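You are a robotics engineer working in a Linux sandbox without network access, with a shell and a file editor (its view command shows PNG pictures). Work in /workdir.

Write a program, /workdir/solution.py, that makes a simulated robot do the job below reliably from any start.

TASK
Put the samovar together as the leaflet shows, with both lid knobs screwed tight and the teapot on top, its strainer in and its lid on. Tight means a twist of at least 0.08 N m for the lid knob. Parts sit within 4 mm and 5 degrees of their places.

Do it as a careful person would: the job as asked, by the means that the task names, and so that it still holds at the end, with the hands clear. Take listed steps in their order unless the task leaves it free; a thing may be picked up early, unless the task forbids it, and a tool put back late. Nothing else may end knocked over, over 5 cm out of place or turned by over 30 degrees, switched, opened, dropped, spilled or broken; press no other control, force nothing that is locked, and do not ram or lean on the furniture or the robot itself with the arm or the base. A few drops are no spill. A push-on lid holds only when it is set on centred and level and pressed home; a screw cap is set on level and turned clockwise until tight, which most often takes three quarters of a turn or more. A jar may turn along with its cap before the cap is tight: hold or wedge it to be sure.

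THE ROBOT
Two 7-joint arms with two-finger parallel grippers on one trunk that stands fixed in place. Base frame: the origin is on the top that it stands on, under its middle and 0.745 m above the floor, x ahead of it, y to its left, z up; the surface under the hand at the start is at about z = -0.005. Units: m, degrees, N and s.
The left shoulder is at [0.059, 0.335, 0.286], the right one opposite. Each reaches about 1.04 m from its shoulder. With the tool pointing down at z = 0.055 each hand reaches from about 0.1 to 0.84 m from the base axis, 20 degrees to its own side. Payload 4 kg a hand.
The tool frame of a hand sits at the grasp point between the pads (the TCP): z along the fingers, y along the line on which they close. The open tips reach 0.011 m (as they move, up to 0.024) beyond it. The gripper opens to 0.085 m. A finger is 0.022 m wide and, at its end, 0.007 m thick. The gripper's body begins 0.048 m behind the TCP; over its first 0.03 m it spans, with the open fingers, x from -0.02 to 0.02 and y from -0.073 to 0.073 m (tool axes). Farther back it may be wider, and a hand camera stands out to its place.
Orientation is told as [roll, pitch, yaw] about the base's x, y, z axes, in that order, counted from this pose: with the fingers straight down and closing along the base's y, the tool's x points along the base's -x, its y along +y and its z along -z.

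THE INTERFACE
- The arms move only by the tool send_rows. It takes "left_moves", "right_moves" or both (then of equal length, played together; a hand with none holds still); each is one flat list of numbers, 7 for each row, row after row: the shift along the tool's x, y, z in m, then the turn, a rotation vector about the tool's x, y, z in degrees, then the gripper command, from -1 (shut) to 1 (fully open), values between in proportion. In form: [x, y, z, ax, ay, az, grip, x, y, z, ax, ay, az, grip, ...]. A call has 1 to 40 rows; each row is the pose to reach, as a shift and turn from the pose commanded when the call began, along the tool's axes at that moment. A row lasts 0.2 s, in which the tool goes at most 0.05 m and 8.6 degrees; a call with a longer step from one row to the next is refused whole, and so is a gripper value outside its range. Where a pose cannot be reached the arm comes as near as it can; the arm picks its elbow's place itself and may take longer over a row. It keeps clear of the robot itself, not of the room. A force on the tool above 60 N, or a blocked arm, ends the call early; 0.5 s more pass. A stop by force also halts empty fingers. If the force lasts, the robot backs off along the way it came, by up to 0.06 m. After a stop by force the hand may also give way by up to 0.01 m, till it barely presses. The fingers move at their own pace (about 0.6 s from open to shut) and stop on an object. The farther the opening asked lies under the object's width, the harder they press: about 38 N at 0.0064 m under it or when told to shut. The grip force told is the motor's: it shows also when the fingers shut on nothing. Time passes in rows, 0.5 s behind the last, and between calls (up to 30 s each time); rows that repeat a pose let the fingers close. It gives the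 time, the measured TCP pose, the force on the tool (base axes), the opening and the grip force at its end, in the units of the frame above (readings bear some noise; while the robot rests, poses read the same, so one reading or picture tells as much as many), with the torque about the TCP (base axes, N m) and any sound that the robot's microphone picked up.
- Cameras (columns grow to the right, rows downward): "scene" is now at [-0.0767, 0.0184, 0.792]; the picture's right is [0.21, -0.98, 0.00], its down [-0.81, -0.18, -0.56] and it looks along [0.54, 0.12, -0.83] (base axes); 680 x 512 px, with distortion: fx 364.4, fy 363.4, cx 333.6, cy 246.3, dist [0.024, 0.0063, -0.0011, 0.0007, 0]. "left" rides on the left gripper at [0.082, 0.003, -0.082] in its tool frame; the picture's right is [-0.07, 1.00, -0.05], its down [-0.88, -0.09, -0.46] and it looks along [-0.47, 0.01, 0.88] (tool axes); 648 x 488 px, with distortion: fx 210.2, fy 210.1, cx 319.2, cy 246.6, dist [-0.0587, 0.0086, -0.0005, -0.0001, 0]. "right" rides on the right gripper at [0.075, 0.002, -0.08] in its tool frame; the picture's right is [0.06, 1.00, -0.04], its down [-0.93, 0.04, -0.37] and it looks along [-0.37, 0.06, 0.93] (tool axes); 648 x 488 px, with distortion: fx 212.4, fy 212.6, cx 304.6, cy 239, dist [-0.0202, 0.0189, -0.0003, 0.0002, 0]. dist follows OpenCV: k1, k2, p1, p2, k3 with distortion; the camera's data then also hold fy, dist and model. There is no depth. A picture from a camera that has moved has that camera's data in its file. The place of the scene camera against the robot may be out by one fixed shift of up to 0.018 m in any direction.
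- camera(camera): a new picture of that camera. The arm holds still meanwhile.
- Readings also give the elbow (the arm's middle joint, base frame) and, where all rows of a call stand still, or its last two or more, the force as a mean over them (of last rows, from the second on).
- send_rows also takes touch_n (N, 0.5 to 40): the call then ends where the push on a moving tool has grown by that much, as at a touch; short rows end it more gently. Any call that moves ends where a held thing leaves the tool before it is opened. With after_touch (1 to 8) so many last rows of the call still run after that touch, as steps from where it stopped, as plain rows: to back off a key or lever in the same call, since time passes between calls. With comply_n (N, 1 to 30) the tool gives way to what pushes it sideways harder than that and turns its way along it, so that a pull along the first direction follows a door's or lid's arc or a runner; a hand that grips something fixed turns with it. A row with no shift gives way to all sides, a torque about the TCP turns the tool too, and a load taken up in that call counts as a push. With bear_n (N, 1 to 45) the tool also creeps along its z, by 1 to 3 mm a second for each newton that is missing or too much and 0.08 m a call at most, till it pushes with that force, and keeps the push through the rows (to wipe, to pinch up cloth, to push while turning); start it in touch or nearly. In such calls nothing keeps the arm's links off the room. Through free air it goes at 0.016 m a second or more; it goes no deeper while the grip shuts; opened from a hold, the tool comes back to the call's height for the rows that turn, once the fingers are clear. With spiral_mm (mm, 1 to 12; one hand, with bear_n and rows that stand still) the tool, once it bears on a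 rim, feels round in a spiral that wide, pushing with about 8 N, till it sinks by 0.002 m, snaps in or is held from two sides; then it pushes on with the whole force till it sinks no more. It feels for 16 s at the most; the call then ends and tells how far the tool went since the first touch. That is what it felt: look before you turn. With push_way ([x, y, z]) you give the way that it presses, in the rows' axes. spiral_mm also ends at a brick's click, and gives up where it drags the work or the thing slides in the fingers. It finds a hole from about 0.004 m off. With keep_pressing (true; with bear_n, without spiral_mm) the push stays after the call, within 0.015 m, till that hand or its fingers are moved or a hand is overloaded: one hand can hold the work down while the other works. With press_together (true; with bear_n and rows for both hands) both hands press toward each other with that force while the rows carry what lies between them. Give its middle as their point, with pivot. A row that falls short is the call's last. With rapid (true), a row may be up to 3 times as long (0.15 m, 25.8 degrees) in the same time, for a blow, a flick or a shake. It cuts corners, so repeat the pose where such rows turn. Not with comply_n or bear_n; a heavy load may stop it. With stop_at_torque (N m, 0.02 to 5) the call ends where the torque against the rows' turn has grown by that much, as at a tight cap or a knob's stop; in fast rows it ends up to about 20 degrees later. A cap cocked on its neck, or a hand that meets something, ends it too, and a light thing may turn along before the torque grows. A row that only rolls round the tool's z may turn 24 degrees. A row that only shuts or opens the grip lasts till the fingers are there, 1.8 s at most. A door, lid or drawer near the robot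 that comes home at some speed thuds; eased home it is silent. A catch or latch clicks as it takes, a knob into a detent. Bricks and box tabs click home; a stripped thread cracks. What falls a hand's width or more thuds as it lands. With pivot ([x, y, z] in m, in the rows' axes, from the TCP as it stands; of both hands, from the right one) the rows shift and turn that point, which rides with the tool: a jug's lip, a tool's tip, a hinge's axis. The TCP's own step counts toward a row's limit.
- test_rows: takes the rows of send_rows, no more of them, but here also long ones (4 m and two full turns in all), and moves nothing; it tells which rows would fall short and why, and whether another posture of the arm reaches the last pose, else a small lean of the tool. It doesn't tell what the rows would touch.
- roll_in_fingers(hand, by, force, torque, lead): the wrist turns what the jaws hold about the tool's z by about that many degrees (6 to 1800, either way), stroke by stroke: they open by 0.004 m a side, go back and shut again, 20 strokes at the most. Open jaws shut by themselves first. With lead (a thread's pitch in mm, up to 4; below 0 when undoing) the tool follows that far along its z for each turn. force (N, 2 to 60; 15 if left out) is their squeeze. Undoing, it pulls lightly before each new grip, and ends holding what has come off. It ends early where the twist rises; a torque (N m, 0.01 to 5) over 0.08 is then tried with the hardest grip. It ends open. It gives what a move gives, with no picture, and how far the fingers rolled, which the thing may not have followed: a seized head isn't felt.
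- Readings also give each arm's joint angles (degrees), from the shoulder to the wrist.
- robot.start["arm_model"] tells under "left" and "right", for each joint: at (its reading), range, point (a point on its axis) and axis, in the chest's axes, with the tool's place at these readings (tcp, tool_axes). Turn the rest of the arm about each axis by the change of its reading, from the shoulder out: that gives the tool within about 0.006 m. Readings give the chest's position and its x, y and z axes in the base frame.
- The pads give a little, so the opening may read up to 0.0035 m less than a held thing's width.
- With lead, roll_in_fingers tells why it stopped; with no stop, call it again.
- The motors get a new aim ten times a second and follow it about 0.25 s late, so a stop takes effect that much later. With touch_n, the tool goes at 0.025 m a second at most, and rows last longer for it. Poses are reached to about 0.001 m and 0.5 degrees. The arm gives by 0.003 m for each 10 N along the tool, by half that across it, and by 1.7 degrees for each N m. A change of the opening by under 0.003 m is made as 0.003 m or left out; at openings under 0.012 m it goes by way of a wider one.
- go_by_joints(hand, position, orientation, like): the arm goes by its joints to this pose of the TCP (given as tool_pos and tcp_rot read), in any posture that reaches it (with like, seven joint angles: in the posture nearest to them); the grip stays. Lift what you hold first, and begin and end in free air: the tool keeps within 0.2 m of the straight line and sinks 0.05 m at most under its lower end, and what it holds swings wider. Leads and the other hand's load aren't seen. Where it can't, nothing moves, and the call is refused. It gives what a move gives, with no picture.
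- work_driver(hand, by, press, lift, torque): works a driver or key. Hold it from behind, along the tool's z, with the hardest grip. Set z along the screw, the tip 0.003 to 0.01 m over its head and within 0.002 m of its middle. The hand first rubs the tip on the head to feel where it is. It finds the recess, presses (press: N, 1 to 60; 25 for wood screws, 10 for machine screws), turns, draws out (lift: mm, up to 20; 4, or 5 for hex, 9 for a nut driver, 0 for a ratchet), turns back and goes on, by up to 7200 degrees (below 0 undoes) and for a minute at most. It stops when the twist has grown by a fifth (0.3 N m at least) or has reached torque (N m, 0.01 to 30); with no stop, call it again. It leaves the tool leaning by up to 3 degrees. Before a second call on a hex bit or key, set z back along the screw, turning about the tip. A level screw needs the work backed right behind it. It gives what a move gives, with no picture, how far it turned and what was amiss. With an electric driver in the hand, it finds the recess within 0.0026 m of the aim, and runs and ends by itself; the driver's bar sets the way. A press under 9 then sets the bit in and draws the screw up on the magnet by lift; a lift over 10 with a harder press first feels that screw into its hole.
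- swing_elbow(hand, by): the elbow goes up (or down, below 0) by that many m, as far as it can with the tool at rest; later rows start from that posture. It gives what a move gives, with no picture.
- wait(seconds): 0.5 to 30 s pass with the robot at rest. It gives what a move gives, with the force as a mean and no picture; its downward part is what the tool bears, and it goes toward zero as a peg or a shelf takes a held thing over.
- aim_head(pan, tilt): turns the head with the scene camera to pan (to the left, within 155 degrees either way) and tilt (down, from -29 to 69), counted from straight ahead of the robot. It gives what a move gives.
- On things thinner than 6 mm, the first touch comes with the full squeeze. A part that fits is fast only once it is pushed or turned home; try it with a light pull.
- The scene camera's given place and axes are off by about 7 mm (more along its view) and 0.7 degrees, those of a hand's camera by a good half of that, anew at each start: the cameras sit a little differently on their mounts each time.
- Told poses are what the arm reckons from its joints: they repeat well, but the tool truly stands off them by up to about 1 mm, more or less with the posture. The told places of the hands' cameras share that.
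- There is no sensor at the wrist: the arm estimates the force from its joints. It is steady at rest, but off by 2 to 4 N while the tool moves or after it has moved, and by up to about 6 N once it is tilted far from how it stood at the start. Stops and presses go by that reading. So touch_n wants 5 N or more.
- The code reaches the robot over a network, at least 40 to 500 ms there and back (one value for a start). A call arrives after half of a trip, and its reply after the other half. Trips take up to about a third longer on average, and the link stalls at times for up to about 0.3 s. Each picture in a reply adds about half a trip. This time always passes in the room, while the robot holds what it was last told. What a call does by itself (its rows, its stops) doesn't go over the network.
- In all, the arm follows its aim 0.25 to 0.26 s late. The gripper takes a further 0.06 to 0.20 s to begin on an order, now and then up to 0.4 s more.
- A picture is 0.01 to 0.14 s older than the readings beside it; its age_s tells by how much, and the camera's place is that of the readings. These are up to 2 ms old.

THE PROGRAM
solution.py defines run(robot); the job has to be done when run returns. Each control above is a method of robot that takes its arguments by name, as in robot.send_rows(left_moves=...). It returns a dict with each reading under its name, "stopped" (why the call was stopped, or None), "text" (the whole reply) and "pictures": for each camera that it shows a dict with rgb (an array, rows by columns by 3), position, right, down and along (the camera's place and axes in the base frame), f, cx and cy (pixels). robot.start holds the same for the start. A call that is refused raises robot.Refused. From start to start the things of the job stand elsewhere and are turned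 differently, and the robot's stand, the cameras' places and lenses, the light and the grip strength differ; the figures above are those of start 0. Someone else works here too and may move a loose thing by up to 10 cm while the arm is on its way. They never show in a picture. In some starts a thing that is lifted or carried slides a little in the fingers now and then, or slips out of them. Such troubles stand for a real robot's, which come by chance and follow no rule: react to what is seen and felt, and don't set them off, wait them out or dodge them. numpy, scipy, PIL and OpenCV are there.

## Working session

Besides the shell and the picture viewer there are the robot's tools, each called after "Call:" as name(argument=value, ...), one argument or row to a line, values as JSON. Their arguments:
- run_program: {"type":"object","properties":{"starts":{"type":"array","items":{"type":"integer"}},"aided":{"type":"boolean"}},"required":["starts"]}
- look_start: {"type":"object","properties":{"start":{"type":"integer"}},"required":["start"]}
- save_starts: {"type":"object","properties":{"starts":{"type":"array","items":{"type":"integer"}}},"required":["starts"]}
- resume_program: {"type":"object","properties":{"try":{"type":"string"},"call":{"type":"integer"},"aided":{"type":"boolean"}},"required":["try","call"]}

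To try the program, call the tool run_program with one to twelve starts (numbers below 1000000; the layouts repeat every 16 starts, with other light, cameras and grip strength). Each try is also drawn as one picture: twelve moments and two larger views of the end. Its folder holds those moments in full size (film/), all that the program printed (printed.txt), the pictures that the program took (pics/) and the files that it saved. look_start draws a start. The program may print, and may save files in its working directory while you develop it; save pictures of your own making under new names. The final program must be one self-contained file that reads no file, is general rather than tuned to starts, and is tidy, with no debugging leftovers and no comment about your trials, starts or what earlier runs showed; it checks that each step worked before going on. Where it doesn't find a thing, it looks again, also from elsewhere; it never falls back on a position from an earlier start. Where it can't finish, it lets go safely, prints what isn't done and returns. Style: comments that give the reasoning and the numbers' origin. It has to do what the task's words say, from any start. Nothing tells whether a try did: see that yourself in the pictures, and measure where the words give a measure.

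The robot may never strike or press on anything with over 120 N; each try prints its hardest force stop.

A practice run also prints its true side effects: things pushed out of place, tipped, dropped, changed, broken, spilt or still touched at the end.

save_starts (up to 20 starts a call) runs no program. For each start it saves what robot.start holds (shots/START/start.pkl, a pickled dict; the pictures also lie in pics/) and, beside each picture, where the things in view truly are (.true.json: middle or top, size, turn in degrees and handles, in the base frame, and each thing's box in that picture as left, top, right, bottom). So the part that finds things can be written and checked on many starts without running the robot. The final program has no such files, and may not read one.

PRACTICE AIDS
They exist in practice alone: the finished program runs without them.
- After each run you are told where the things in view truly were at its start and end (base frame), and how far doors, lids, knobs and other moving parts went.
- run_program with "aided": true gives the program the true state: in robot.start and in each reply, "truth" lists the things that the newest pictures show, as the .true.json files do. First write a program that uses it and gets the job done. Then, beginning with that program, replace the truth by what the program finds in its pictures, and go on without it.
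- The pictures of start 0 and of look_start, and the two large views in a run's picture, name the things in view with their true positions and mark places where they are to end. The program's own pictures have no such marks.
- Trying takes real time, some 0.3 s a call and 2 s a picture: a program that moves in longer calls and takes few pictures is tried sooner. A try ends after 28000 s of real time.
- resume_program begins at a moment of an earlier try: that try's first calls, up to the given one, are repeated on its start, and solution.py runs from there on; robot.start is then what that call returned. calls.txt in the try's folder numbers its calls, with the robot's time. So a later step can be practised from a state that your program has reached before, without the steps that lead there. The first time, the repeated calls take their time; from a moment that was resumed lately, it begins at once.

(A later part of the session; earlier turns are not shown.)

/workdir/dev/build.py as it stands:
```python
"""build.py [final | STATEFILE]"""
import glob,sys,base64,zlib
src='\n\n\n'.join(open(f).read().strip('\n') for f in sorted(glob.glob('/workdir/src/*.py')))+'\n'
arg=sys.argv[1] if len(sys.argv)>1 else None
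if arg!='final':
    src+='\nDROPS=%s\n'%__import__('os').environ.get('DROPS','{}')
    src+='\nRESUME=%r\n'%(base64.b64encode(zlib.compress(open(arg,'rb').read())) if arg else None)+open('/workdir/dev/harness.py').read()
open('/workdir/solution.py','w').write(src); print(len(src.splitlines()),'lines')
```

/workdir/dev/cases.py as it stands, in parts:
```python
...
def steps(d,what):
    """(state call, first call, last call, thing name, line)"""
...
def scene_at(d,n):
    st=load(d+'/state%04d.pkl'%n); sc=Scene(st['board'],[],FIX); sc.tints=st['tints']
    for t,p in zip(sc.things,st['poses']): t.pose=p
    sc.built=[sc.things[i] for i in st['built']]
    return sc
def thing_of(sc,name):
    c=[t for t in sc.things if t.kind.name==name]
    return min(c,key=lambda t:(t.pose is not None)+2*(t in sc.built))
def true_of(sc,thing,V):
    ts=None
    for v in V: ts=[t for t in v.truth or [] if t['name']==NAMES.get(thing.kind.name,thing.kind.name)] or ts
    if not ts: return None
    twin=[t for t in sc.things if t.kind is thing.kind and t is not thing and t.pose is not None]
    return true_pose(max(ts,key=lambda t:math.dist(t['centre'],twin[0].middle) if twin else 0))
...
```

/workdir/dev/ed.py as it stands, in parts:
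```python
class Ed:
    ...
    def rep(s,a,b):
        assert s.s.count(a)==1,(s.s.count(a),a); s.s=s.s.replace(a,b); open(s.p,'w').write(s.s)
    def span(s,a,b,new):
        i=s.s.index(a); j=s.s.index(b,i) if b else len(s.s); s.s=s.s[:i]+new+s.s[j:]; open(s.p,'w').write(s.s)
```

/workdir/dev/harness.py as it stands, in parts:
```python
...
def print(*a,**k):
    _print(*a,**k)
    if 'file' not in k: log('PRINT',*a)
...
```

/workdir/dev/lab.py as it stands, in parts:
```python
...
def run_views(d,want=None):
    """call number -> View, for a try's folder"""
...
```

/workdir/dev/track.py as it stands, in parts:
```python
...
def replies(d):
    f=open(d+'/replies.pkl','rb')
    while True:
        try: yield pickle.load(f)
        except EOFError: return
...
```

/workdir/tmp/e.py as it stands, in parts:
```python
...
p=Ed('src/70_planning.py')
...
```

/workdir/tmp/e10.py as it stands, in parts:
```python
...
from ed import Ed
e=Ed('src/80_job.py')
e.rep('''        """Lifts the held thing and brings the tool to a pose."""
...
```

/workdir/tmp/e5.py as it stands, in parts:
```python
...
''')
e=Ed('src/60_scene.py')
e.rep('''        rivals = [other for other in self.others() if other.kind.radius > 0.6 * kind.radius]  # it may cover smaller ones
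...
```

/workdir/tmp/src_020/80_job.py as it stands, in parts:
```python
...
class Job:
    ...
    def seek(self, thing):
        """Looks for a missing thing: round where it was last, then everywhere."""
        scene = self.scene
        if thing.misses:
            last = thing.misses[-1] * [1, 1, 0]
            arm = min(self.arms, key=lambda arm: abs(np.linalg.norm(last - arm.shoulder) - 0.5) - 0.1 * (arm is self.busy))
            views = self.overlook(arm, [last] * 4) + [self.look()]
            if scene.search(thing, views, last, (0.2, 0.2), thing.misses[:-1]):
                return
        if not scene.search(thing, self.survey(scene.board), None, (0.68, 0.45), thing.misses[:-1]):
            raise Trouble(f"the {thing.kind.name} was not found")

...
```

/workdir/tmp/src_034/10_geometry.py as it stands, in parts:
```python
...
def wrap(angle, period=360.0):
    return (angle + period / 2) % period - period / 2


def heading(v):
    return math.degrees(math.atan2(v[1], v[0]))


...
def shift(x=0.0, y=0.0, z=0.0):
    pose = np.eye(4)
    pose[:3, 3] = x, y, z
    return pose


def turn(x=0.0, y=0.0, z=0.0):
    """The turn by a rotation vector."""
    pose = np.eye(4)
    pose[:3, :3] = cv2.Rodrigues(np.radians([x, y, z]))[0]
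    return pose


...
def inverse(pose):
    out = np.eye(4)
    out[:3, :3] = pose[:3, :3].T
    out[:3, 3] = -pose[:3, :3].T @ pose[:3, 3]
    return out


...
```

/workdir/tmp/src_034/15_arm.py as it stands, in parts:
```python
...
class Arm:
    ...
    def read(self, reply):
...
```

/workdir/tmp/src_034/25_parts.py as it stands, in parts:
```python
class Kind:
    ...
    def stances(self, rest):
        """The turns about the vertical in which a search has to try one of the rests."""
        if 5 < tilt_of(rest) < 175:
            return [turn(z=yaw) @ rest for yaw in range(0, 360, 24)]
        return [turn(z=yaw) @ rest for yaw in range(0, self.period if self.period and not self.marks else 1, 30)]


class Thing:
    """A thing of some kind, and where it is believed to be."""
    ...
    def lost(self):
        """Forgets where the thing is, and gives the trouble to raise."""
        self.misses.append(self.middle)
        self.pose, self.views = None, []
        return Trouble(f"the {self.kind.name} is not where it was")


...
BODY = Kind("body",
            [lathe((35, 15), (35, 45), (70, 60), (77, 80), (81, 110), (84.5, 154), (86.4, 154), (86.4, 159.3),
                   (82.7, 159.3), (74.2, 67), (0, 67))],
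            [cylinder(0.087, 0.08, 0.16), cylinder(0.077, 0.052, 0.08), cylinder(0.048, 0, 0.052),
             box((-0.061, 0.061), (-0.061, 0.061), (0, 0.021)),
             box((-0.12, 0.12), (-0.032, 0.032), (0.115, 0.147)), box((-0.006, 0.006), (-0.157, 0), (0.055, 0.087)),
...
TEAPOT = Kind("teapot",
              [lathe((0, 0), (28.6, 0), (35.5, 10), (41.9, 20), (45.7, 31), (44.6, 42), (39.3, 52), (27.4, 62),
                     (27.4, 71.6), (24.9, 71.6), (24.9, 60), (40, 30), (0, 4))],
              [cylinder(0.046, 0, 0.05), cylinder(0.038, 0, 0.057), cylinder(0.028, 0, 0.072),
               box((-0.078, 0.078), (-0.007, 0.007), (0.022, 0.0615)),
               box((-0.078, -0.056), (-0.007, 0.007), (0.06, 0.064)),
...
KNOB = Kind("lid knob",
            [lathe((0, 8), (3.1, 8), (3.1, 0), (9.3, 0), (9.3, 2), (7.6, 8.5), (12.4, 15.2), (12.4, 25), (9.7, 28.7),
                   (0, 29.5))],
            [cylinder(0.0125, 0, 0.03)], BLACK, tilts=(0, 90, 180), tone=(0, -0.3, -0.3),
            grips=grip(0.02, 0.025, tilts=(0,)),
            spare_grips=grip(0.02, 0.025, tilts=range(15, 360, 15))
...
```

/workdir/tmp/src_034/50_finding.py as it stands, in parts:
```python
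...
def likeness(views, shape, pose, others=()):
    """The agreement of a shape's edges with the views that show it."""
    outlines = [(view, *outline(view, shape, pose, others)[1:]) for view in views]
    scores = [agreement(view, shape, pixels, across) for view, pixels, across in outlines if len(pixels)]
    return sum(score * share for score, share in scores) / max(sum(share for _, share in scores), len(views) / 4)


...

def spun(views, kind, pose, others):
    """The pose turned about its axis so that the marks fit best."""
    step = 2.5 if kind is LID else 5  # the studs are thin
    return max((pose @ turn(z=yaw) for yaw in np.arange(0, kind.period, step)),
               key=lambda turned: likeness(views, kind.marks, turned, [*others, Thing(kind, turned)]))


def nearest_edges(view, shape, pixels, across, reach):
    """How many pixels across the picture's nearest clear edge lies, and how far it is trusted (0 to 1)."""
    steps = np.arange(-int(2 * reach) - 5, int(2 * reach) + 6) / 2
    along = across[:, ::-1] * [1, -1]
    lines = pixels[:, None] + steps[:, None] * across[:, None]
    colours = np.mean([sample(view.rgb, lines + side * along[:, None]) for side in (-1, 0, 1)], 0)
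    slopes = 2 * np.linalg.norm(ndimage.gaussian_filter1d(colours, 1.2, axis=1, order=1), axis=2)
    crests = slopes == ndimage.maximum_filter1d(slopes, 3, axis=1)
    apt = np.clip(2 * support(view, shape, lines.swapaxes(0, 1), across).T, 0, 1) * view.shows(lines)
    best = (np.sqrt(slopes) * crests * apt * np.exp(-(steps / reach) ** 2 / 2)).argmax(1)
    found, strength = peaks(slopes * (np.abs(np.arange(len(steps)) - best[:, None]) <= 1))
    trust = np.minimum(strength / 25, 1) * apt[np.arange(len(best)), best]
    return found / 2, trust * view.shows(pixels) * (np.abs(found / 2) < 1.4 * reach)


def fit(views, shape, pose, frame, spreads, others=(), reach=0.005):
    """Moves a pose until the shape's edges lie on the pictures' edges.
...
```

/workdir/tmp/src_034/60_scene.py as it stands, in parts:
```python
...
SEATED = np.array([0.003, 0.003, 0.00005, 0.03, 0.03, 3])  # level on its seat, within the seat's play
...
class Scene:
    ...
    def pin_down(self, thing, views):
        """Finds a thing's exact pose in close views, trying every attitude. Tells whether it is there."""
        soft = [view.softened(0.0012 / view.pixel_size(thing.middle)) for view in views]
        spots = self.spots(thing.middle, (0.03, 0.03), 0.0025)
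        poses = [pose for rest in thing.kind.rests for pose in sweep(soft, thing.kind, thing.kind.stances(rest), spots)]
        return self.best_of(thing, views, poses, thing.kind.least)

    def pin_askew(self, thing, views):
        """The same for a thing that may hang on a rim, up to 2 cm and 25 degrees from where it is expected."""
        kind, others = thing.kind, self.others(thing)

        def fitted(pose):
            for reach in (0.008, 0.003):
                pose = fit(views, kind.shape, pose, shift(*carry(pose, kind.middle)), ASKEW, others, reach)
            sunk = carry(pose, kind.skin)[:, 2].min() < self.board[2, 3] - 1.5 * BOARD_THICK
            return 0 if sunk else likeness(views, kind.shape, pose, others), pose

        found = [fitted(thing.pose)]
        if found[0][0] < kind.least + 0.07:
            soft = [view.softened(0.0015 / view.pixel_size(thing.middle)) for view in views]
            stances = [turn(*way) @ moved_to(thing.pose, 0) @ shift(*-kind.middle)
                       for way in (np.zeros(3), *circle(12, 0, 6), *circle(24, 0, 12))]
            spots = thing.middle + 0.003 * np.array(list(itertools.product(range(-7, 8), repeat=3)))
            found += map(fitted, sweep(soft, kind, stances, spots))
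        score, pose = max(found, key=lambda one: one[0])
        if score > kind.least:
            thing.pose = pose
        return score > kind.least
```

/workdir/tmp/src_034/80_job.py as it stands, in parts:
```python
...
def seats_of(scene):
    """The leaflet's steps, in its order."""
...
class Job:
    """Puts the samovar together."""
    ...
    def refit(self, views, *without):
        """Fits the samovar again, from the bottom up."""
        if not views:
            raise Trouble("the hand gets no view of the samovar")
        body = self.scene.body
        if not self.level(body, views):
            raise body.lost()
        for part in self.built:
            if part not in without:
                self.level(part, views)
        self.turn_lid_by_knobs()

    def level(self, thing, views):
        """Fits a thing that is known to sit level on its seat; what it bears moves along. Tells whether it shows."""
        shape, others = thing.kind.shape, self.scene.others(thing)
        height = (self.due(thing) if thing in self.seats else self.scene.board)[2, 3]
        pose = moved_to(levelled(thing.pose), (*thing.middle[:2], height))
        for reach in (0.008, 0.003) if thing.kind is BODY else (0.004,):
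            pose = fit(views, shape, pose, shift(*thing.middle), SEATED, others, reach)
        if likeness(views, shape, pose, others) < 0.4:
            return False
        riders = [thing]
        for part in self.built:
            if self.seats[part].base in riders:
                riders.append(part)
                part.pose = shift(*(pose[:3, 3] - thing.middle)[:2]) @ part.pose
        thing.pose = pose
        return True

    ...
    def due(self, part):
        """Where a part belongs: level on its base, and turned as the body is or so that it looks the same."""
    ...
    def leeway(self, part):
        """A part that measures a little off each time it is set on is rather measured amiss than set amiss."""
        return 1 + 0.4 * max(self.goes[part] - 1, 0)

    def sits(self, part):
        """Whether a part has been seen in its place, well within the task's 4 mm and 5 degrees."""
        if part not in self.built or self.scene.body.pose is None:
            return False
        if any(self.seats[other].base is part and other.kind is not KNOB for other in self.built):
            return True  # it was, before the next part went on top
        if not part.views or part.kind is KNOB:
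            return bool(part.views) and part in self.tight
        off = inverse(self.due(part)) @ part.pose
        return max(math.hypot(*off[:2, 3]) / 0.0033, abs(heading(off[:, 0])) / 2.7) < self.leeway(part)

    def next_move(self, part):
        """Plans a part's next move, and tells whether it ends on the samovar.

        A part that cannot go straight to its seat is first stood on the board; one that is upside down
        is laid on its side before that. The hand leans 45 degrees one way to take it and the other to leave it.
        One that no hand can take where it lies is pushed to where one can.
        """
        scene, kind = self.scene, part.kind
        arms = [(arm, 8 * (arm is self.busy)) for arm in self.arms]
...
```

```bash
cd /workdir && export OMP_NUM_THREADS=1 OPENBLAS_NUM_THREADS=1; python3 - <<'E'
import sys; sys.path.insert(0,'dev')
from ed import Ed
e=Ed('src/50_finding.py')
e.span('def spun(','def nearest_edges','''def spun(views, kind, pose, others, least=-1.0):
    """The pose turned about its axis so that the marks fit best, if their likeness is then above `least`."""
    poses = [pose @ turn(z=yaw) for yaw in np.arange(0, kind.period, 1.25)]  # at twice that, thin marks can be missed
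    scores = [likeness(views, kind.marks, turned, [*others, Thing(kind, turned)]) for turned in poses]
    return poses[np.argmax(scores)] if max(scores) > least else pose


''')
e=Ed('src/80_job.py')
e.rep('''        body = self.scene.body
        if not self.level(body, views):
            raise body.lost()
        for part in self.built:
            if part not in without:
''','''        scene = self.scene
        if not self.level(scene.body, views):
            raise scene.body.lost()
        for part in self.built:
            hidden = part is scene.crown and scene.teapot in self.built
            if part not in without and not hidden:
''')
e.rep('''        for reach in (0.008, 0.003) if thing.kind is BODY else (0.004,):
            pose = fit(views, shape, pose, shift(*thing.middle), SEATED, others, reach)
''','''        for reach in (0.008, 0.003) if thing.kind is BODY else (0.004,):
            pose = fit(views, shape, pose, shift(*thing.middle), SEATED, others, reach)
        if thing.kind is TEAPOT:  # it is light, and a nudge can turn it further than a fit follows
            pose = fit(views, shape, spun(views, TEAPOT, pose, others, 0.3), pose, SEATED, others, 0.003)
''')
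e.span('''        if any(self.seats[other].base is part and other.kind''','''    def next_move''','''        covered = any(self.seats[other].base is part and other.kind is not KNOB for other in self.built)
        if covered and part.kind is not TEAPOT:
            return True  # it was, before the next part went on top
        if not part.views or part.kind is KNOB:
            return bool(part.views) and part in self.tight
        # The teapot can still be set right with its strainer and lid on, but that is done only where it has to be.
        far, turned = (0.004, 3.8) if covered else (0.0033, 2.7)
        off = inverse(self.due(part)) @ part.pose
        return max(math.hypot(*off[:2, 3]) / far, abs(heading(off[:, 0])) / turned) < self.leeway(part)

''')
e=Ed('src/60_scene.py')
e.rep('''            spots = thing.middle + 0.003 *''','''            stances += kind.stances(stances[0])[1:]  # a knock may also have spun it round
            spots = thing.middle + 0.003 *''')
E
cat > dev/yawtest.py <<'E'
exec(open('dev/lab.py').read()); exec(open('dev/cases.py').read())
ds=sorted(glob.glob('runs/02[2-9]*/replies.pkl')+glob.glob('runs/03*/replies.pkl'))[int(sys.argv[1])::2]
rng=np.random.default_rng(int(sys.argv[1]))
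def job_of(sc):
    j=Job.__new__(Job); j.scene=sc; j.seats=seats_of(sc); j.built=sc.built; return j
for d in [os.path.dirname(f) for f in ds]:
    S=[('s',*s) for s in steps(d,'study') if s[3] in('lid','teapot') and 'TROUBLE' not in s[4]]+[('i',*s) for s in steps(d,'inspect') if s[3] in('strainer','teapot lid','tap handle') and 'TROUBLE' not in s[4]]
    RV=run_views(d,{n for s in S for n in range(s[2]+1,s[3]+1)}); out=[]
    for k,st,a,b,name,line in S:
        try: sc=scene_at(d,st)
        except Exception: continue
        V=[RV[n] for n in range(a+1,b+1) if n in RV][-2:]
        th=thing_of(sc,name) if k=='s' or name=='tap handle' else sc.teapot
        if not V or th.pose is None: continue
        T=true_of(sc,th,V)
        if T is None: continue
        if k=='s': ok=sc.pin_down(th,V)
        elif name=='tap handle':
            th.pose=th.pose@turn(z=rng.uniform(-90,90)); ok=sc.pin_askew(th,V) and job_of(sc).level(th,V)
        else:
            th.pose=shift(*rng.normal(0,0.001,2))@th.pose@turn(z=rng.choice([-1,1])*rng.choice([4,5,6,9,20,60])+rng.uniform(-1,1)); ok=job_of(sc).level(th,V)
        e=wrap(heading(th.pose[:,0])-heading(T[:,0]),th.kind.period)
        out.append('%s%s %.1f/%.1f%s'%(k,name[:3],e,1000*math.dist(th.pose[:2,3],T[:2,3]),'' if ok and abs(e)<2.5 else ' !!!%s'%ok))
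    print(d[5:],*out,sep=' | ',flush=True)
E
(timeout 570 python3 dev/yawtest.py 0 > tmp/py0.txt 2>&1 &  timeout 570 python3 dev/yawtest.py 1 > tmp/py1.txt 2>&1; wait); cat tmp/py0.txt tmp/py1.txt | sort | cut -c1-170
```

```text
    RV=run_views(d,{n for s in S for n in range(s[2]+1,s[3]+1)}); out=[]
  File "/workdir/dev/yawtest.py", line 8, in <module>
  File "<string>", line 45, in run_views
022_start208 | slid -0.2/0.9 | stea 0.4/0.1 | itap -1.7/1.2 | istr -0.5/1.0 | itea -0.3/1.0
022_start210 | slid 0.4/0.4 | stea 0.1/0.1 | itap -1.0/0.8 | istr 0.0/0.7
022_start211 | slid -0.2/0.8 | stea 0.3/0.5 | itap -0.5/0.9 | istr 0.1/0.8 | itea 0.0/1.1
022_start212 | slid -0.4/0.3 | itap -0.1/0.2
022_start213 | slid 0.9/1.6 | itap -1.3/1.4 | itap -1.6/1.4
022_start214 | slid -0.3/0.3 | itap -0.5/0.7
022_start217 | slid -0.3/0.6 | itap -0.6/1.0 | istr 0.3/0.3 | itea 0.2/0.3
022_start221 | slid 0.6/0.1 | stea 0.3/0.7 | itap 1.2/0.7 | istr 0.2/0.3 | itea 0.2/0.3
022_start223 | slid 0.8/0.7 | stea 0.1/1.4 | itap -1.5/0.9 | istr -0.8/1.5 | itea -0.6/1.3
023_start225 | slid 0.2/0.8 | stea -0.5/0.8 | itap 0.0/1.7 | istr -0.2/2.0 | itea -0.1/1.9
023_start228 | slid -0.1/0.9 | stea -0.5/1.3 | itap 1.4/1.2 | istr -0.2/2.0 | itea -0.3/1.4
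023_start230 | slid 0.0/0.4 | stea 0.2/1.3 | itap -1.8/1.1 | istr 0.2/0.9 | itea 0.0/0.9
023_start232 | slid -0.2/1.3 | stea -0.2/0.9 | itap -0.6/1.2 | itap -0.8/1.4
023_start236 | slid -1.0/1.2 | stea -0.4/2.4 | itap 0.5/0.6 | istr -0.5/1.4 | itea -0.5/1.3
023_start239 | slid 0.4/1.1 | stea 0.0/1.8 | itap 1.2/0.3 | itap -0.2/0.4 | istr 0.1/1.9 | itea 0.4/1.9
024_start241 | slid -0.0/0.1 | stea -0.4/0.7 | itap 0.7/0.3
024_start244 | slid 0.2/0.9 | stea -0.4/0.5 | itap -0.2/0.6 | istr -0.0/1.2 | itap 0.1/0.1 | istr 0.1/1.3 | itea 0.1/1.9
024_start246 | slid 0.5/0.5 | slid 87.6/1.0 !!!True | slid 25.7/2.4 !!!True | slid 79.6/0.3 !!!True | slid -47.5/3.4 !!!True | slid 42.9/0.8 !!!True | slid -61.2/0.8 !!!T
024_start248 | slid -0.4/0.2 | stea -0.2/0.4 | itap 0.1/0.5 | itap -2.6/0.2 !!!True | istr -0.1/1.2 | itap -1.0/0.7 | istr -0.0/0.8 | itea 0.1/1.1
024_start250 | slid 0.1/0.7 | itap -0.5/0.2 | itap -1.1/0.7
024_start255 | slid 0.3/0.9 | itap -1.5/1.4 | itap 0.3/0.3 | itap -0.7/1.0
026_start257 | slid 1.4/0.1 | itap -1.3/0.5
026_start259 | slid 0.0/0.4 | itap -0.6/1.1 | itap 0.2/0.8
026_start262 | slid 0.7/0.4 | stea 0.2/0.4 | itap -1.7/0.2 | istr 0.7/0.2 | itea 0.6/0.2
026_start264 | slid -0.2/0.3 | stea -0.1/1.6 | itap 1.5/1.1 | itap 0.4/1.3 | istr 0.6/1.1 | itea 0.5/1.1
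026_start267 | slid 0.2/1.1 | stea 0.1/1.5 | itap -2.5/1.0 | itap -1.9/1.4 | itap 0.3/0.5 | itap -0.6/0.2 | istr -0.6/2.1 | itap -1.2/1.0 | istr 0.0/1.4 | itea -0.8/1.4
026_start271 | slid 0.4/0.7 | stea -0.0/1.5 | itap 1.4/0.6 | itap -0.5/0.7 | itap 0.5/0.8 | itap 0.5/1.1
027_start272 | slid 0.1/0.8 | stea -0.6/0.6 | itap -1.8/0.6 | istr -0.4/1.2 | itea -0.2/1.1
027_start274 | slid 0.4/0.8 | stea 0.3/1.4 | itap 0.7/1.5 | istr 0.2/0.5 | itea 0.7/0.8
027_start277 | slid 0.3/0.8 | stea 0.4/0.1 | itap 1.2/0.1 | istr 0.3/0.9 | itea 0.2/0.7
027_start280 | slid -0.2/1.2 | stea -0.1/0.3 | itap 0.0/1.2 | istr -0.3/1.2 | itea -0.4/0.3
027_start283 | slid 0.1/1.1 | stea 0.1/0.9 | itap -0.9/0.9 | istr 0.1/0.7 | itea 0.1/0.9
027_start287
029_start287 | slid 0.2/0.5 | stea -0.1/1.3 | itap -1.8/1.5 | istr 0.2/1.3 | itea 0.0/1.2
031_start303 | slid 0.6/0.8 | stea -0.0/1.3 | itap -1.1/0.4 | istr -0.4/1.2 | itea -0.6/1.6
031_start307 | slid 0.1/0.5 | stea 0.4/0.4 | itap 0.0/0.7 | istr 0.5/1.1 | itea 0.4/0.8
031_start312 | slid -0.5/1.9 | stea -0.2/0.8 | itap 1.2/1.5 | istr 0.1/1.6 | itea -0.0/1.3
033_start321 | slid 0.0/0.7 | stea -0.5/0.5 | itap -2.3/0.3 | itap -1.8/0.8 | istr -0.5/0.8 | itea -0.2/0.7
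033_start326 | slid 0.1/0.5 | stea 0.2/1.2 | itap -2.1/1.4 | istr -0.0/1.0 | itea 0.0/1.1
033_start329 | slid -0.3/0.7 | stea 0.3/0.2 | itap 1.0/0.4 | istr 0.0/0.4 | itea -0.3/0.4
033_start331 | slid 0.3/1.6 | stea 0.2/0.0 | itap -1.6/1.0 | istr -0.4/1.0 | itea -0.3/1.0
IndexError: list index out of range
Traceback (most recent call last):
```

```bash
cd /workdir && export OMP_NUM_THREADS=1 OPENBLAS_NUM_THREADS=1; sed -i 's/^    RV=run_views(d,{n for s in S for n in range(s\[2\]/    if not S: continue\n&/' dev/yawtest.py; (timeout 570 python3 dev/yawtest.py 1 > tmp/py1.txt 2>&1; ); wc -l tmp/py1.txt; grep '!!!' tmp/py1.txt | cut -c1-200; cat >> dev/harness.py <<'E'
_af,_si=Job.aim_for,Job.sits
def _turned(j):
    """practice: the teapot is set on turned, and that is overlooked until the named part is on"""
    if 'turn' not in _S: _S['turn']=(_S['rng'].choice(DROPS['turn']),_S['rng'].choice([-14,-7,6,20])) if DROPS.get('turn') else None
    if _S['turn'] and any(t.kind.name==_S['turn'][0] for t in j.built): _S['turn']=None
    return _S['turn']
Job.aim_for=lambda j,p:_af(j,p)@turn(z=_turned(j)[1]) if p.kind is TEAPOT and _turned(j) else _af(j,p)
Job.sits=lambda j,p:(p in j.built and bool(p.views)) if p.kind is TEAPOT and _turned(j) else _si(j,p)
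E
grep "== advance" runs/035_start336/log.txt | tail -12; grep "== advance" runs/033_start327/log.txt | tail -8
```

```text
37 tmp/py1.txt
024_start246 | slid 0.5/0.5 | slid 87.6/1.0 !!!True | slid 25.7/2.4 !!!True | slid 79.6/0.3 !!!True | slid -47.5/3.4 !!!True | slid 42.9/0.8 !!!True | slid -61.2/0.8 !!!True | slid 3.5/0.5 !!!True | s
024_start248 | slid -0.4/0.2 | stea -0.2/0.4 | itap 0.1/0.5 | itap -2.6/0.2 !!!True | istr -0.1/1.2 | itap -1.0/0.7 | istr -0.0/0.8 | itea 0.1/1.1
 295  620.1 == advance lid knob
 318  657.5 == advance lid knob
 389  817.9 == advance lid knob
 393  823.8 == advance crown
 408  844.8 == advance crown
 448  909.5 == advance crown
 452  915.4 == advance teapot
 472  952.2 == advance teapot
 476  957.9 == advance strainer
 498  996.3 == advance strainer
 502 1001.6 == advance teapot lid
 525 1040.6 == advance teapot lid
 348  696.3 == advance crown
 378  748.6 == advance crown
 384  755.8 == advance teapot
 403  785.6 == advance teapot
 409  792.5 == advance strainer
 432  832.5 == advance strainer
 438  840.5 == advance teapot lid
 465  889.0 == advance teapot lid
```

```bash
cd /workdir && export OMP_NUM_THREADS=1 OPENBLAS_NUM_THREADS=1; (timeout 570 python3 dev/yawtest.py 0 > tmp/py0.txt 2>&1; ); wc -l tmp/py0.txt; grep '!!!' tmp/py0.txt | cut -c1-200; DROPS="{'turn':['teapot lid']}" python3 dev/build.py runs/035_start336/state0452.pkl
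```

```text
36 tmp/py0.txt
023_start235 | slid 0.3/0.9 | stea -0.0/1.4 | itap -3.0/0.7 !!!True | itap -0.6/0.8 | istr -0.7/1.1 | itea -0.8/1.2
024_start245 | slid 0.6/0.8 | stea 0.1/0.1 | itap 3.3/0.4 !!!True | itap 1.7/0.9 | itap 0.3/0.5
024_start253 | slid 0.4/1.0 | slid -26.9/1.4 !!!True | slid 29.3/1.4 !!!True | slid 73.0/0.1 !!!True | slid 13.6/1.2 !!!True | slid 64.3/0.8 !!!True | slid -39.1/1.4 !!!True | slid -15.2/3.4 !!!True |
026_start256 | slid -0.2/1.8 | stea -0.8/0.5 | itap -2.7/1.3 !!!True | itap -2.9/1.2 !!!True | itap -0.6/0.7 | itap 1.3/0.8 | itap -0.9/0.4 | istr 0.2/2.0 | itap -1.3/1.4 | istr 0.4/1.4 | itea 0.3/1.4
027_start279 | slid 0.1/0.3 | stea -0.2/1.5 | itap 3.4/0.6 !!!True | istr 0.1/1.8 | itea 0.2/2.2
031_start308 | slid -0.6/0.4 | stea -0.3/0.8 | itap -3.3/1.8 !!!True | istr 0.0/1.1 | itea 0.0/1.0
2175 lines
```

Call:
resume_program(
  try="035_start336",
  call=452,
  aided=true,
)

```text
start 336: the program ran to its end; ended at 1080 s after 97 calls; force stops 0; side effects: none; picture: runs/036_start336/film.png
truly, at the start (base frame, m): tap handle middle [0.54, 0.147, 0.036], turned -46.0 degrees; samovar lid middle [0.594, -0.205, 0.022], turned -84.0 degrees; samovar crown middle [0.356, 0.2, 0.029], turned 123.0 degrees; dotted teapot middle [0.191, 0.15, 0.04], turned -58.0 degrees; tea strainer middle [0.752, -0.142, 0.023], turned -84.0 degrees; teapot lid middle [0.172, 0.331, 0.009], turned 66.0 degrees; lid knob middle [0.678, -0.006, 0.016], turned 121.0 degrees; lid knob middle [0.722, -0.064, 0.016], turned -151.0 degrees; samovar body middle [0.432, -0.006, 0.084], turned 138.0 degrees; wooden block middle [0.44, 0.16, 0.014], turned -132.0 degrees; blue board middle [0.448, 0.012, -0.001], turned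 138.0 degrees; samovar leaflet middle [0.47, -0.428, 0.128], turned 136.0 degrees
truly, at the end (base frame, m): tap handle middle [0.489, 0.058, 0.108], turned -42.0 degrees; samovar lid middle [0.408, -0.031, 0.175], turned -43.0 degrees; samovar crown middle [0.408, -0.032, 0.192], turned 82.0 degrees; dotted teapot middle [0.406, -0.032, 0.237], turned 138.0 degrees; tea strainer middle [0.406, -0.032, 0.262], turned -52.0 degrees; teapot lid middle [0.406, -0.032, 0.289], turned -163.0 degrees; lid knob middle [0.363, 0.011, 0.182], turned 9.0 degrees; lid knob middle [0.453, -0.074, 0.182], turned -136.0 degrees; gherkin middle [0.111, -0.59, 0.162], turned -77.0 degrees; open gherkin jar middle [0.09, -0.591, 0.174], turned -117.0 degrees; gherkin middle [0.09, -0.57, 0.164], turned -37.0 degrees; samovar leaflet middle [0.47, -0.428, 0.128], turned 136.0 degrees; gherkin middle [0.033, -0.588, 0.156], turned -132.0 degrees; gherkin middle [0.018, -0.563, 0.16], turned -12.0 degrees
The samovar is put together.
```

```bash
cd /workdir && grep -v -E "level (body|tap|lid )|REF" runs/036_start336/log.txt | cut -c1-170 | tail -50; DROPS="{'turn':['strainer']}" python3 dev/build.py runs/035_start336/state0452.pkl
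```

```text
 464  934.4 still_there teapot True 0.4 mm like 0.64
 465  936.7 close_on right teapot grasp(w0.0555 tilt 0) ->  0.0567 q[ 55  45  33  92 -29  52 -39] F[-1.5  0.1 -0.1] 
 471  947.8 check_hold right ->  err[ 0.9 -1.  -0.2] tilt 0.3/1 yaw 0.0 like 0.53 moved [-0.1  0.1 -0.1] [-0.   0.  -0.1] 
 474  953.6 lower right  0.0240 -> 0.0007 off [0.7 0.1] q[37 22  5 84 -2 75 76] F[-1.2 -0.7  3. ] 
 476  956.9 == advance teapot
 480  962.8 pin_askew teapot True err[ 0.9 -0.6  0.3] tilt 0.6/0 yaw 0.8 like 0.54
 480  962.8 level teapot   -> True err[ 0.6 -0.6 -0.2] tilt 0.0/0 yaw 0.6 like 0.54 
 480  962.8 inspect right teapot ->  tap:0.9/-0.7 lid:0.5/-1.7 lid:0.6/0.0 lid:0.7/-0.0 cro:0.4/-0.0 tea:1.0/-6.4 
 480  962.8 == advance strainer
 486  972.0 study right strainer ->  err[-0.3 -0.7  0.7] tilt 0.1/0 at [ 0.752 -0.143  0.023] like 0.71 
 486  972.0 prepare strainer -> plan(102 right grasp(w0.0535 tilt 15) to [ 0.408 -0.032  0.243] tilt 0) True  
 489  975.3 still_there strainer True 0.5 mm like 0.84
 491  978.7 still_there strainer True 0.3 mm like 0.85
 492  980.5 close_on right strainer grasp(w0.0535 tilt 15) ->  0.0542 q[ 13  59   7  60 -10  46  13] F[-0.8 -1.7  0.2] 
 497  988.6 check_hold right ->  err[-0.4 -0.6  0.7] tilt 0.4/0 like 0.79 moved [-0.1  0.5  0.1] [-0.   0.1 -0. ] 
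 500  995.9 lower right  0.0380 -> 0.0002 off [-0.3 -0.4] q[25 12 21 98 -9 56 16] F[-0.9 -2.5  3.1] 
 502  999.5 == advance strainer
 506 1004.8 level teapot   -> True err[ 0.8 -0.9 -0.2] tilt 0.0/0 yaw 0.0 like 0.50 
 506 1004.8 pin_askew strainer True err[0.3 0.3 0.9] tilt 0.7/0 like 0.73
 506 1004.8 level strainer   -> True err[ 0.2 -0.   0.3] tilt 0.0/0 like 0.73 
 506 1004.8 inspect right strainer ->  tap:0.7/-0.4 lid:0.7/-1.7 lid:0.1/-0.0 lid:0.9/0.0 cro:0.4/-0.0 tea:0.9/-7.1 str:0.6/-0.0 
 506 1004.8 == advance teapot lid
 513 1018.1 study right teapot lid ->  err[ 0.7 -0.4  0.5] tilt 0.0/0 at [0.173 0.331 0.009] like 0.71 
 513 1018.1 prepare teapot lid -> plan(94 right grasp(w0.0145 tilt 15) to [ 0.408 -0.032  0.274] tilt 0) True  
 516 1022.0 still_there teapot lid True 0.1 mm like 0.82
 518 1025.8 still_there teapot lid True 0.6 mm like 0.68
 519 1027.5 close_on right teapot lid grasp(w0.0145 tilt 15) ->  0.0147 q[ 77  68 -14  42  28  76  64] F[-0.4  0.  -0.3] 
 524 1036.9 check_hold right ->  err[-0.  -0.1 -0.4] tilt 0.2/1 like 0.57 moved [0.6 0.1 0.3] [-0.  -0.1  0. ] 
 527 1041.6 lower right  0.0150 -> 0.0003 off [ 0.6 -0.2] q[ 50  23   0  77 -14  84 -71] F[-0.4 -1.7  4.1] 
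 529 1045.0 == advance teapot
 529 1045.0 prepare teapot -> plan(102 right grasp(w0.0555 tilt 0) to [ 0.408 -0.032  0.201] tilt 0) True  
 531 1049.2 still_there teapot True 0.4 mm like 0.50
 533 1052.6 still_there teapot True 0.6 mm like 0.50
 534 1054.9 close_on right teapot grasp(w0.0555 tilt 0) ->  0.0563 q[ 55  22 -21  84   8  75  37] F[-2.1 -0.2  0.8] 
 538 1058.1 lower right  0.0025 -> -0.0001 off [-0.5 -0.2] q[ 54  22 -20  84   7  75  30] F[-2.1 -1.1  4.1] 
 540 1061.0 == advance teapot
 544 1066.5 level strainer   -> True err[0.3 0.1 0.2] tilt 0.0/0 like 0.64 
 544 1066.5 level teapot lid   -> True err[ 0.6 -0.9 -0.3] tilt 0.0/0 like 0.71 
 544 1066.5 pin_askew teapot True err[ 1.2 -0.3  0.8] tilt 1.0/0 yaw 0.5 like 0.49
 544 1066.5 level teapot   -> True err[ 1.  -0.5 -0.2] tilt 0.0/0 yaw 0.3 like 0.46 
 544 1066.5 inspect right teapot ->  tap:0.8/-0.7 lid:0.7/-2.1 lid:0.8/-0.0 lid:0.8/0.0 cro:0.4/-0.0 tea:1.1/0.3 str:1.0/-0.0 tea:1.0/0.0 
 544 1066.5 == advance teapot lid
 548 1073.5 level teapot   -> True err[ 0.4 -0.2 -0.2] tilt 0.0/0 yaw 0.4 like 0.50 
 548 1073.5 level strainer   -> True err[ 1.3 -0.2  0.3] tilt 0.0/0 like 0.48 
 548 1073.5 pin_askew teapot lid True err[ 0.6 -0.3  0.9] tilt 0.8/0 like 0.69
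 548 1073.5 level teapot lid   -> True err[ 0.4 -0.6 -0.2] tilt 0.0/0 like 0.69 
 548 1073.5 inspect right teapot lid ->  tap:0.5/0.5 lid:0.5/-1.2 lid:0.3/-0.0 lid:0.3/0.0 cro:0.4/-0.0 tea:1.6/0.6 str:0.9/-0.0 tea:1.0/0.0 
 548 1073.5 recover  ->   
 549 1080.1 PRINT The samovar is put together.
 549 1080.1 END real 265 s, cpu 13 s
2175 lines
```

Call:
resume_program(
  try="035_start336",
  call=452,
  aided=true,
)

```text
start 336: the program ran to its end; ended at 1084 s after 99 calls; force stops 0; side effects: none; picture: runs/037_start336/film.png
truly, at the start (base frame, m): tap handle middle [0.54, 0.147, 0.036], turned -46.0 degrees; samovar lid middle [0.594, -0.205, 0.022], turned -84.0 degrees; samovar crown middle [0.356, 0.2, 0.029], turned 123.0 degrees; dotted teapot middle [0.191, 0.15, 0.04], turned -58.0 degrees; tea strainer middle [0.752, -0.142, 0.023], turned -84.0 degrees; teapot lid middle [0.172, 0.331, 0.009], turned 66.0 degrees; lid knob middle [0.678, -0.006, 0.016], turned 121.0 degrees; lid knob middle [0.722, -0.064, 0.016], turned -151.0 degrees; samovar body middle [0.432, -0.006, 0.084], turned 138.0 degrees; wooden block middle [0.44, 0.16, 0.014], turned -132.0 degrees; blue board middle [0.448, 0.012, -0.001], turned 138.0 degrees; samovar leaflet middle [0.47, -0.428, 0.128], turned 136.0 degrees
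truly, at the end (base frame, m): tap handle middle [0.489, 0.058, 0.108], turned -42.0 degrees; samovar lid middle [0.408, -0.031, 0.175], turned -43.0 degrees; samovar crown middle [0.408, -0.032, 0.192], turned 82.0 degrees; dotted teapot middle [0.407, -0.031, 0.237], turned 138.0 degrees; tea strainer middle [0.408, -0.032, 0.262], turned -37.0 degrees; teapot lid middle [0.408, -0.032, 0.289], turned 22.0 degrees; lid knob middle [0.363, 0.011, 0.182], turned 9.0 degrees; lid knob middle [0.453, -0.074, 0.182], turned -136.0 degrees; gherkin middle [0.111, -0.59, 0.162], turned -77.0 degrees; open gherkin jar middle [0.09, -0.591, 0.174], turned -117.0 degrees; gherkin middle [0.09, -0.57, 0.164], turned -37.0 degrees; samovar leaflet middle [0.47, -0.428, 0.128], turned 136.0 degrees; gherkin middle [0.033, -0.588, 0.156], turned -132.0 degrees; gherkin middle [0.018, -0.563, 0.16], turned -12.0 degrees
The samovar is put together.
```

```bash
cd /workdir && python3 dev/build.py final && awk 'length>120' solution.py | wc -l && python3 -m pyflakes solution.py 2>&1 | head; cp solution.py tmp/final_038.py; rm -rf tmp/src_038; cp -r src tmp/src_038; diff tmp/final_034.py solution.py
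```

```text
2038 lines
0
python3.13: No module named pyflakes
977,981c977,981
< def spun(views, kind, pose, others):
<     """The pose turned about its axis so that the marks fit best."""
<     step = 2.5 if kind is LID else 5  # the studs are thin
<     return max((pose @ turn(z=yaw) for yaw in np.arange(0, kind.period, step)),
<                key=lambda turned: likeness(views, kind.marks, turned, [*others, Thing(kind, turned)]))
---
> def spun(views, kind, pose, others, least=-1.0):
>     """The pose turned about its axis so that the marks fit best, if their likeness is then above `least`."""
>     poses = [pose @ turn(z=yaw) for yaw in np.arange(0, kind.period, 1.25)]  # at twice that, thin marks can be missed
>     scores = [likeness(views, kind.marks, turned, [*others, Thing(kind, turned)]) for turned in poses]
>     return poses[np.argmax(scores)] if max(scores) > least else pose
1200a1201
>             stances += kind.stances(stances[0])[1:]  # a knock may also have spun it round
1624,1626c1625,1627
<         body = self.scene.body
<         if not self.level(body, views):
<             raise body.lost()
---
>         scene = self.scene
>         if not self.level(scene.body, views):
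>             raise scene.body.lost()
1628c1629,1630
<             if part not in without:
---
>             hidden = part is scene.crown and scene.teapot in self.built
>             if part not in without and not hidden:
1638a1641,1642
>         if thing.kind is TEAPOT:  # it is light, and a nudge can turn it further than a fit follows
>             pose = fit(views, shape, spun(views, TEAPOT, pose, others, 0.3), pose, SEATED, others, 0.003)
1690c1694,1695
<         if any(self.seats[other].base is part and other.kind is not KNOB for other in self.built):
---
>         covered = any(self.seats[other].base is part and other.kind is not KNOB for other in self.built)
>         if covered and part.kind is not TEAPOT:
1693a1699,1700
>         # The teapot can still be set right with its strainer and lid on, but that is done only where it has to be.
>         far, turned = (0.004, 3.8) if covered else (0.0033, 2.7)
1695c1702
<         return max(math.hypot(*off[:2, 3]) / 0.0033, abs(heading(off[:, 0])) / 2.7) < self.leeway(part)
---
>         return max(math.hypot(*off[:2, 3]) / far, abs(heading(off[:, 0])) / turned) < self.leeway(part)
```

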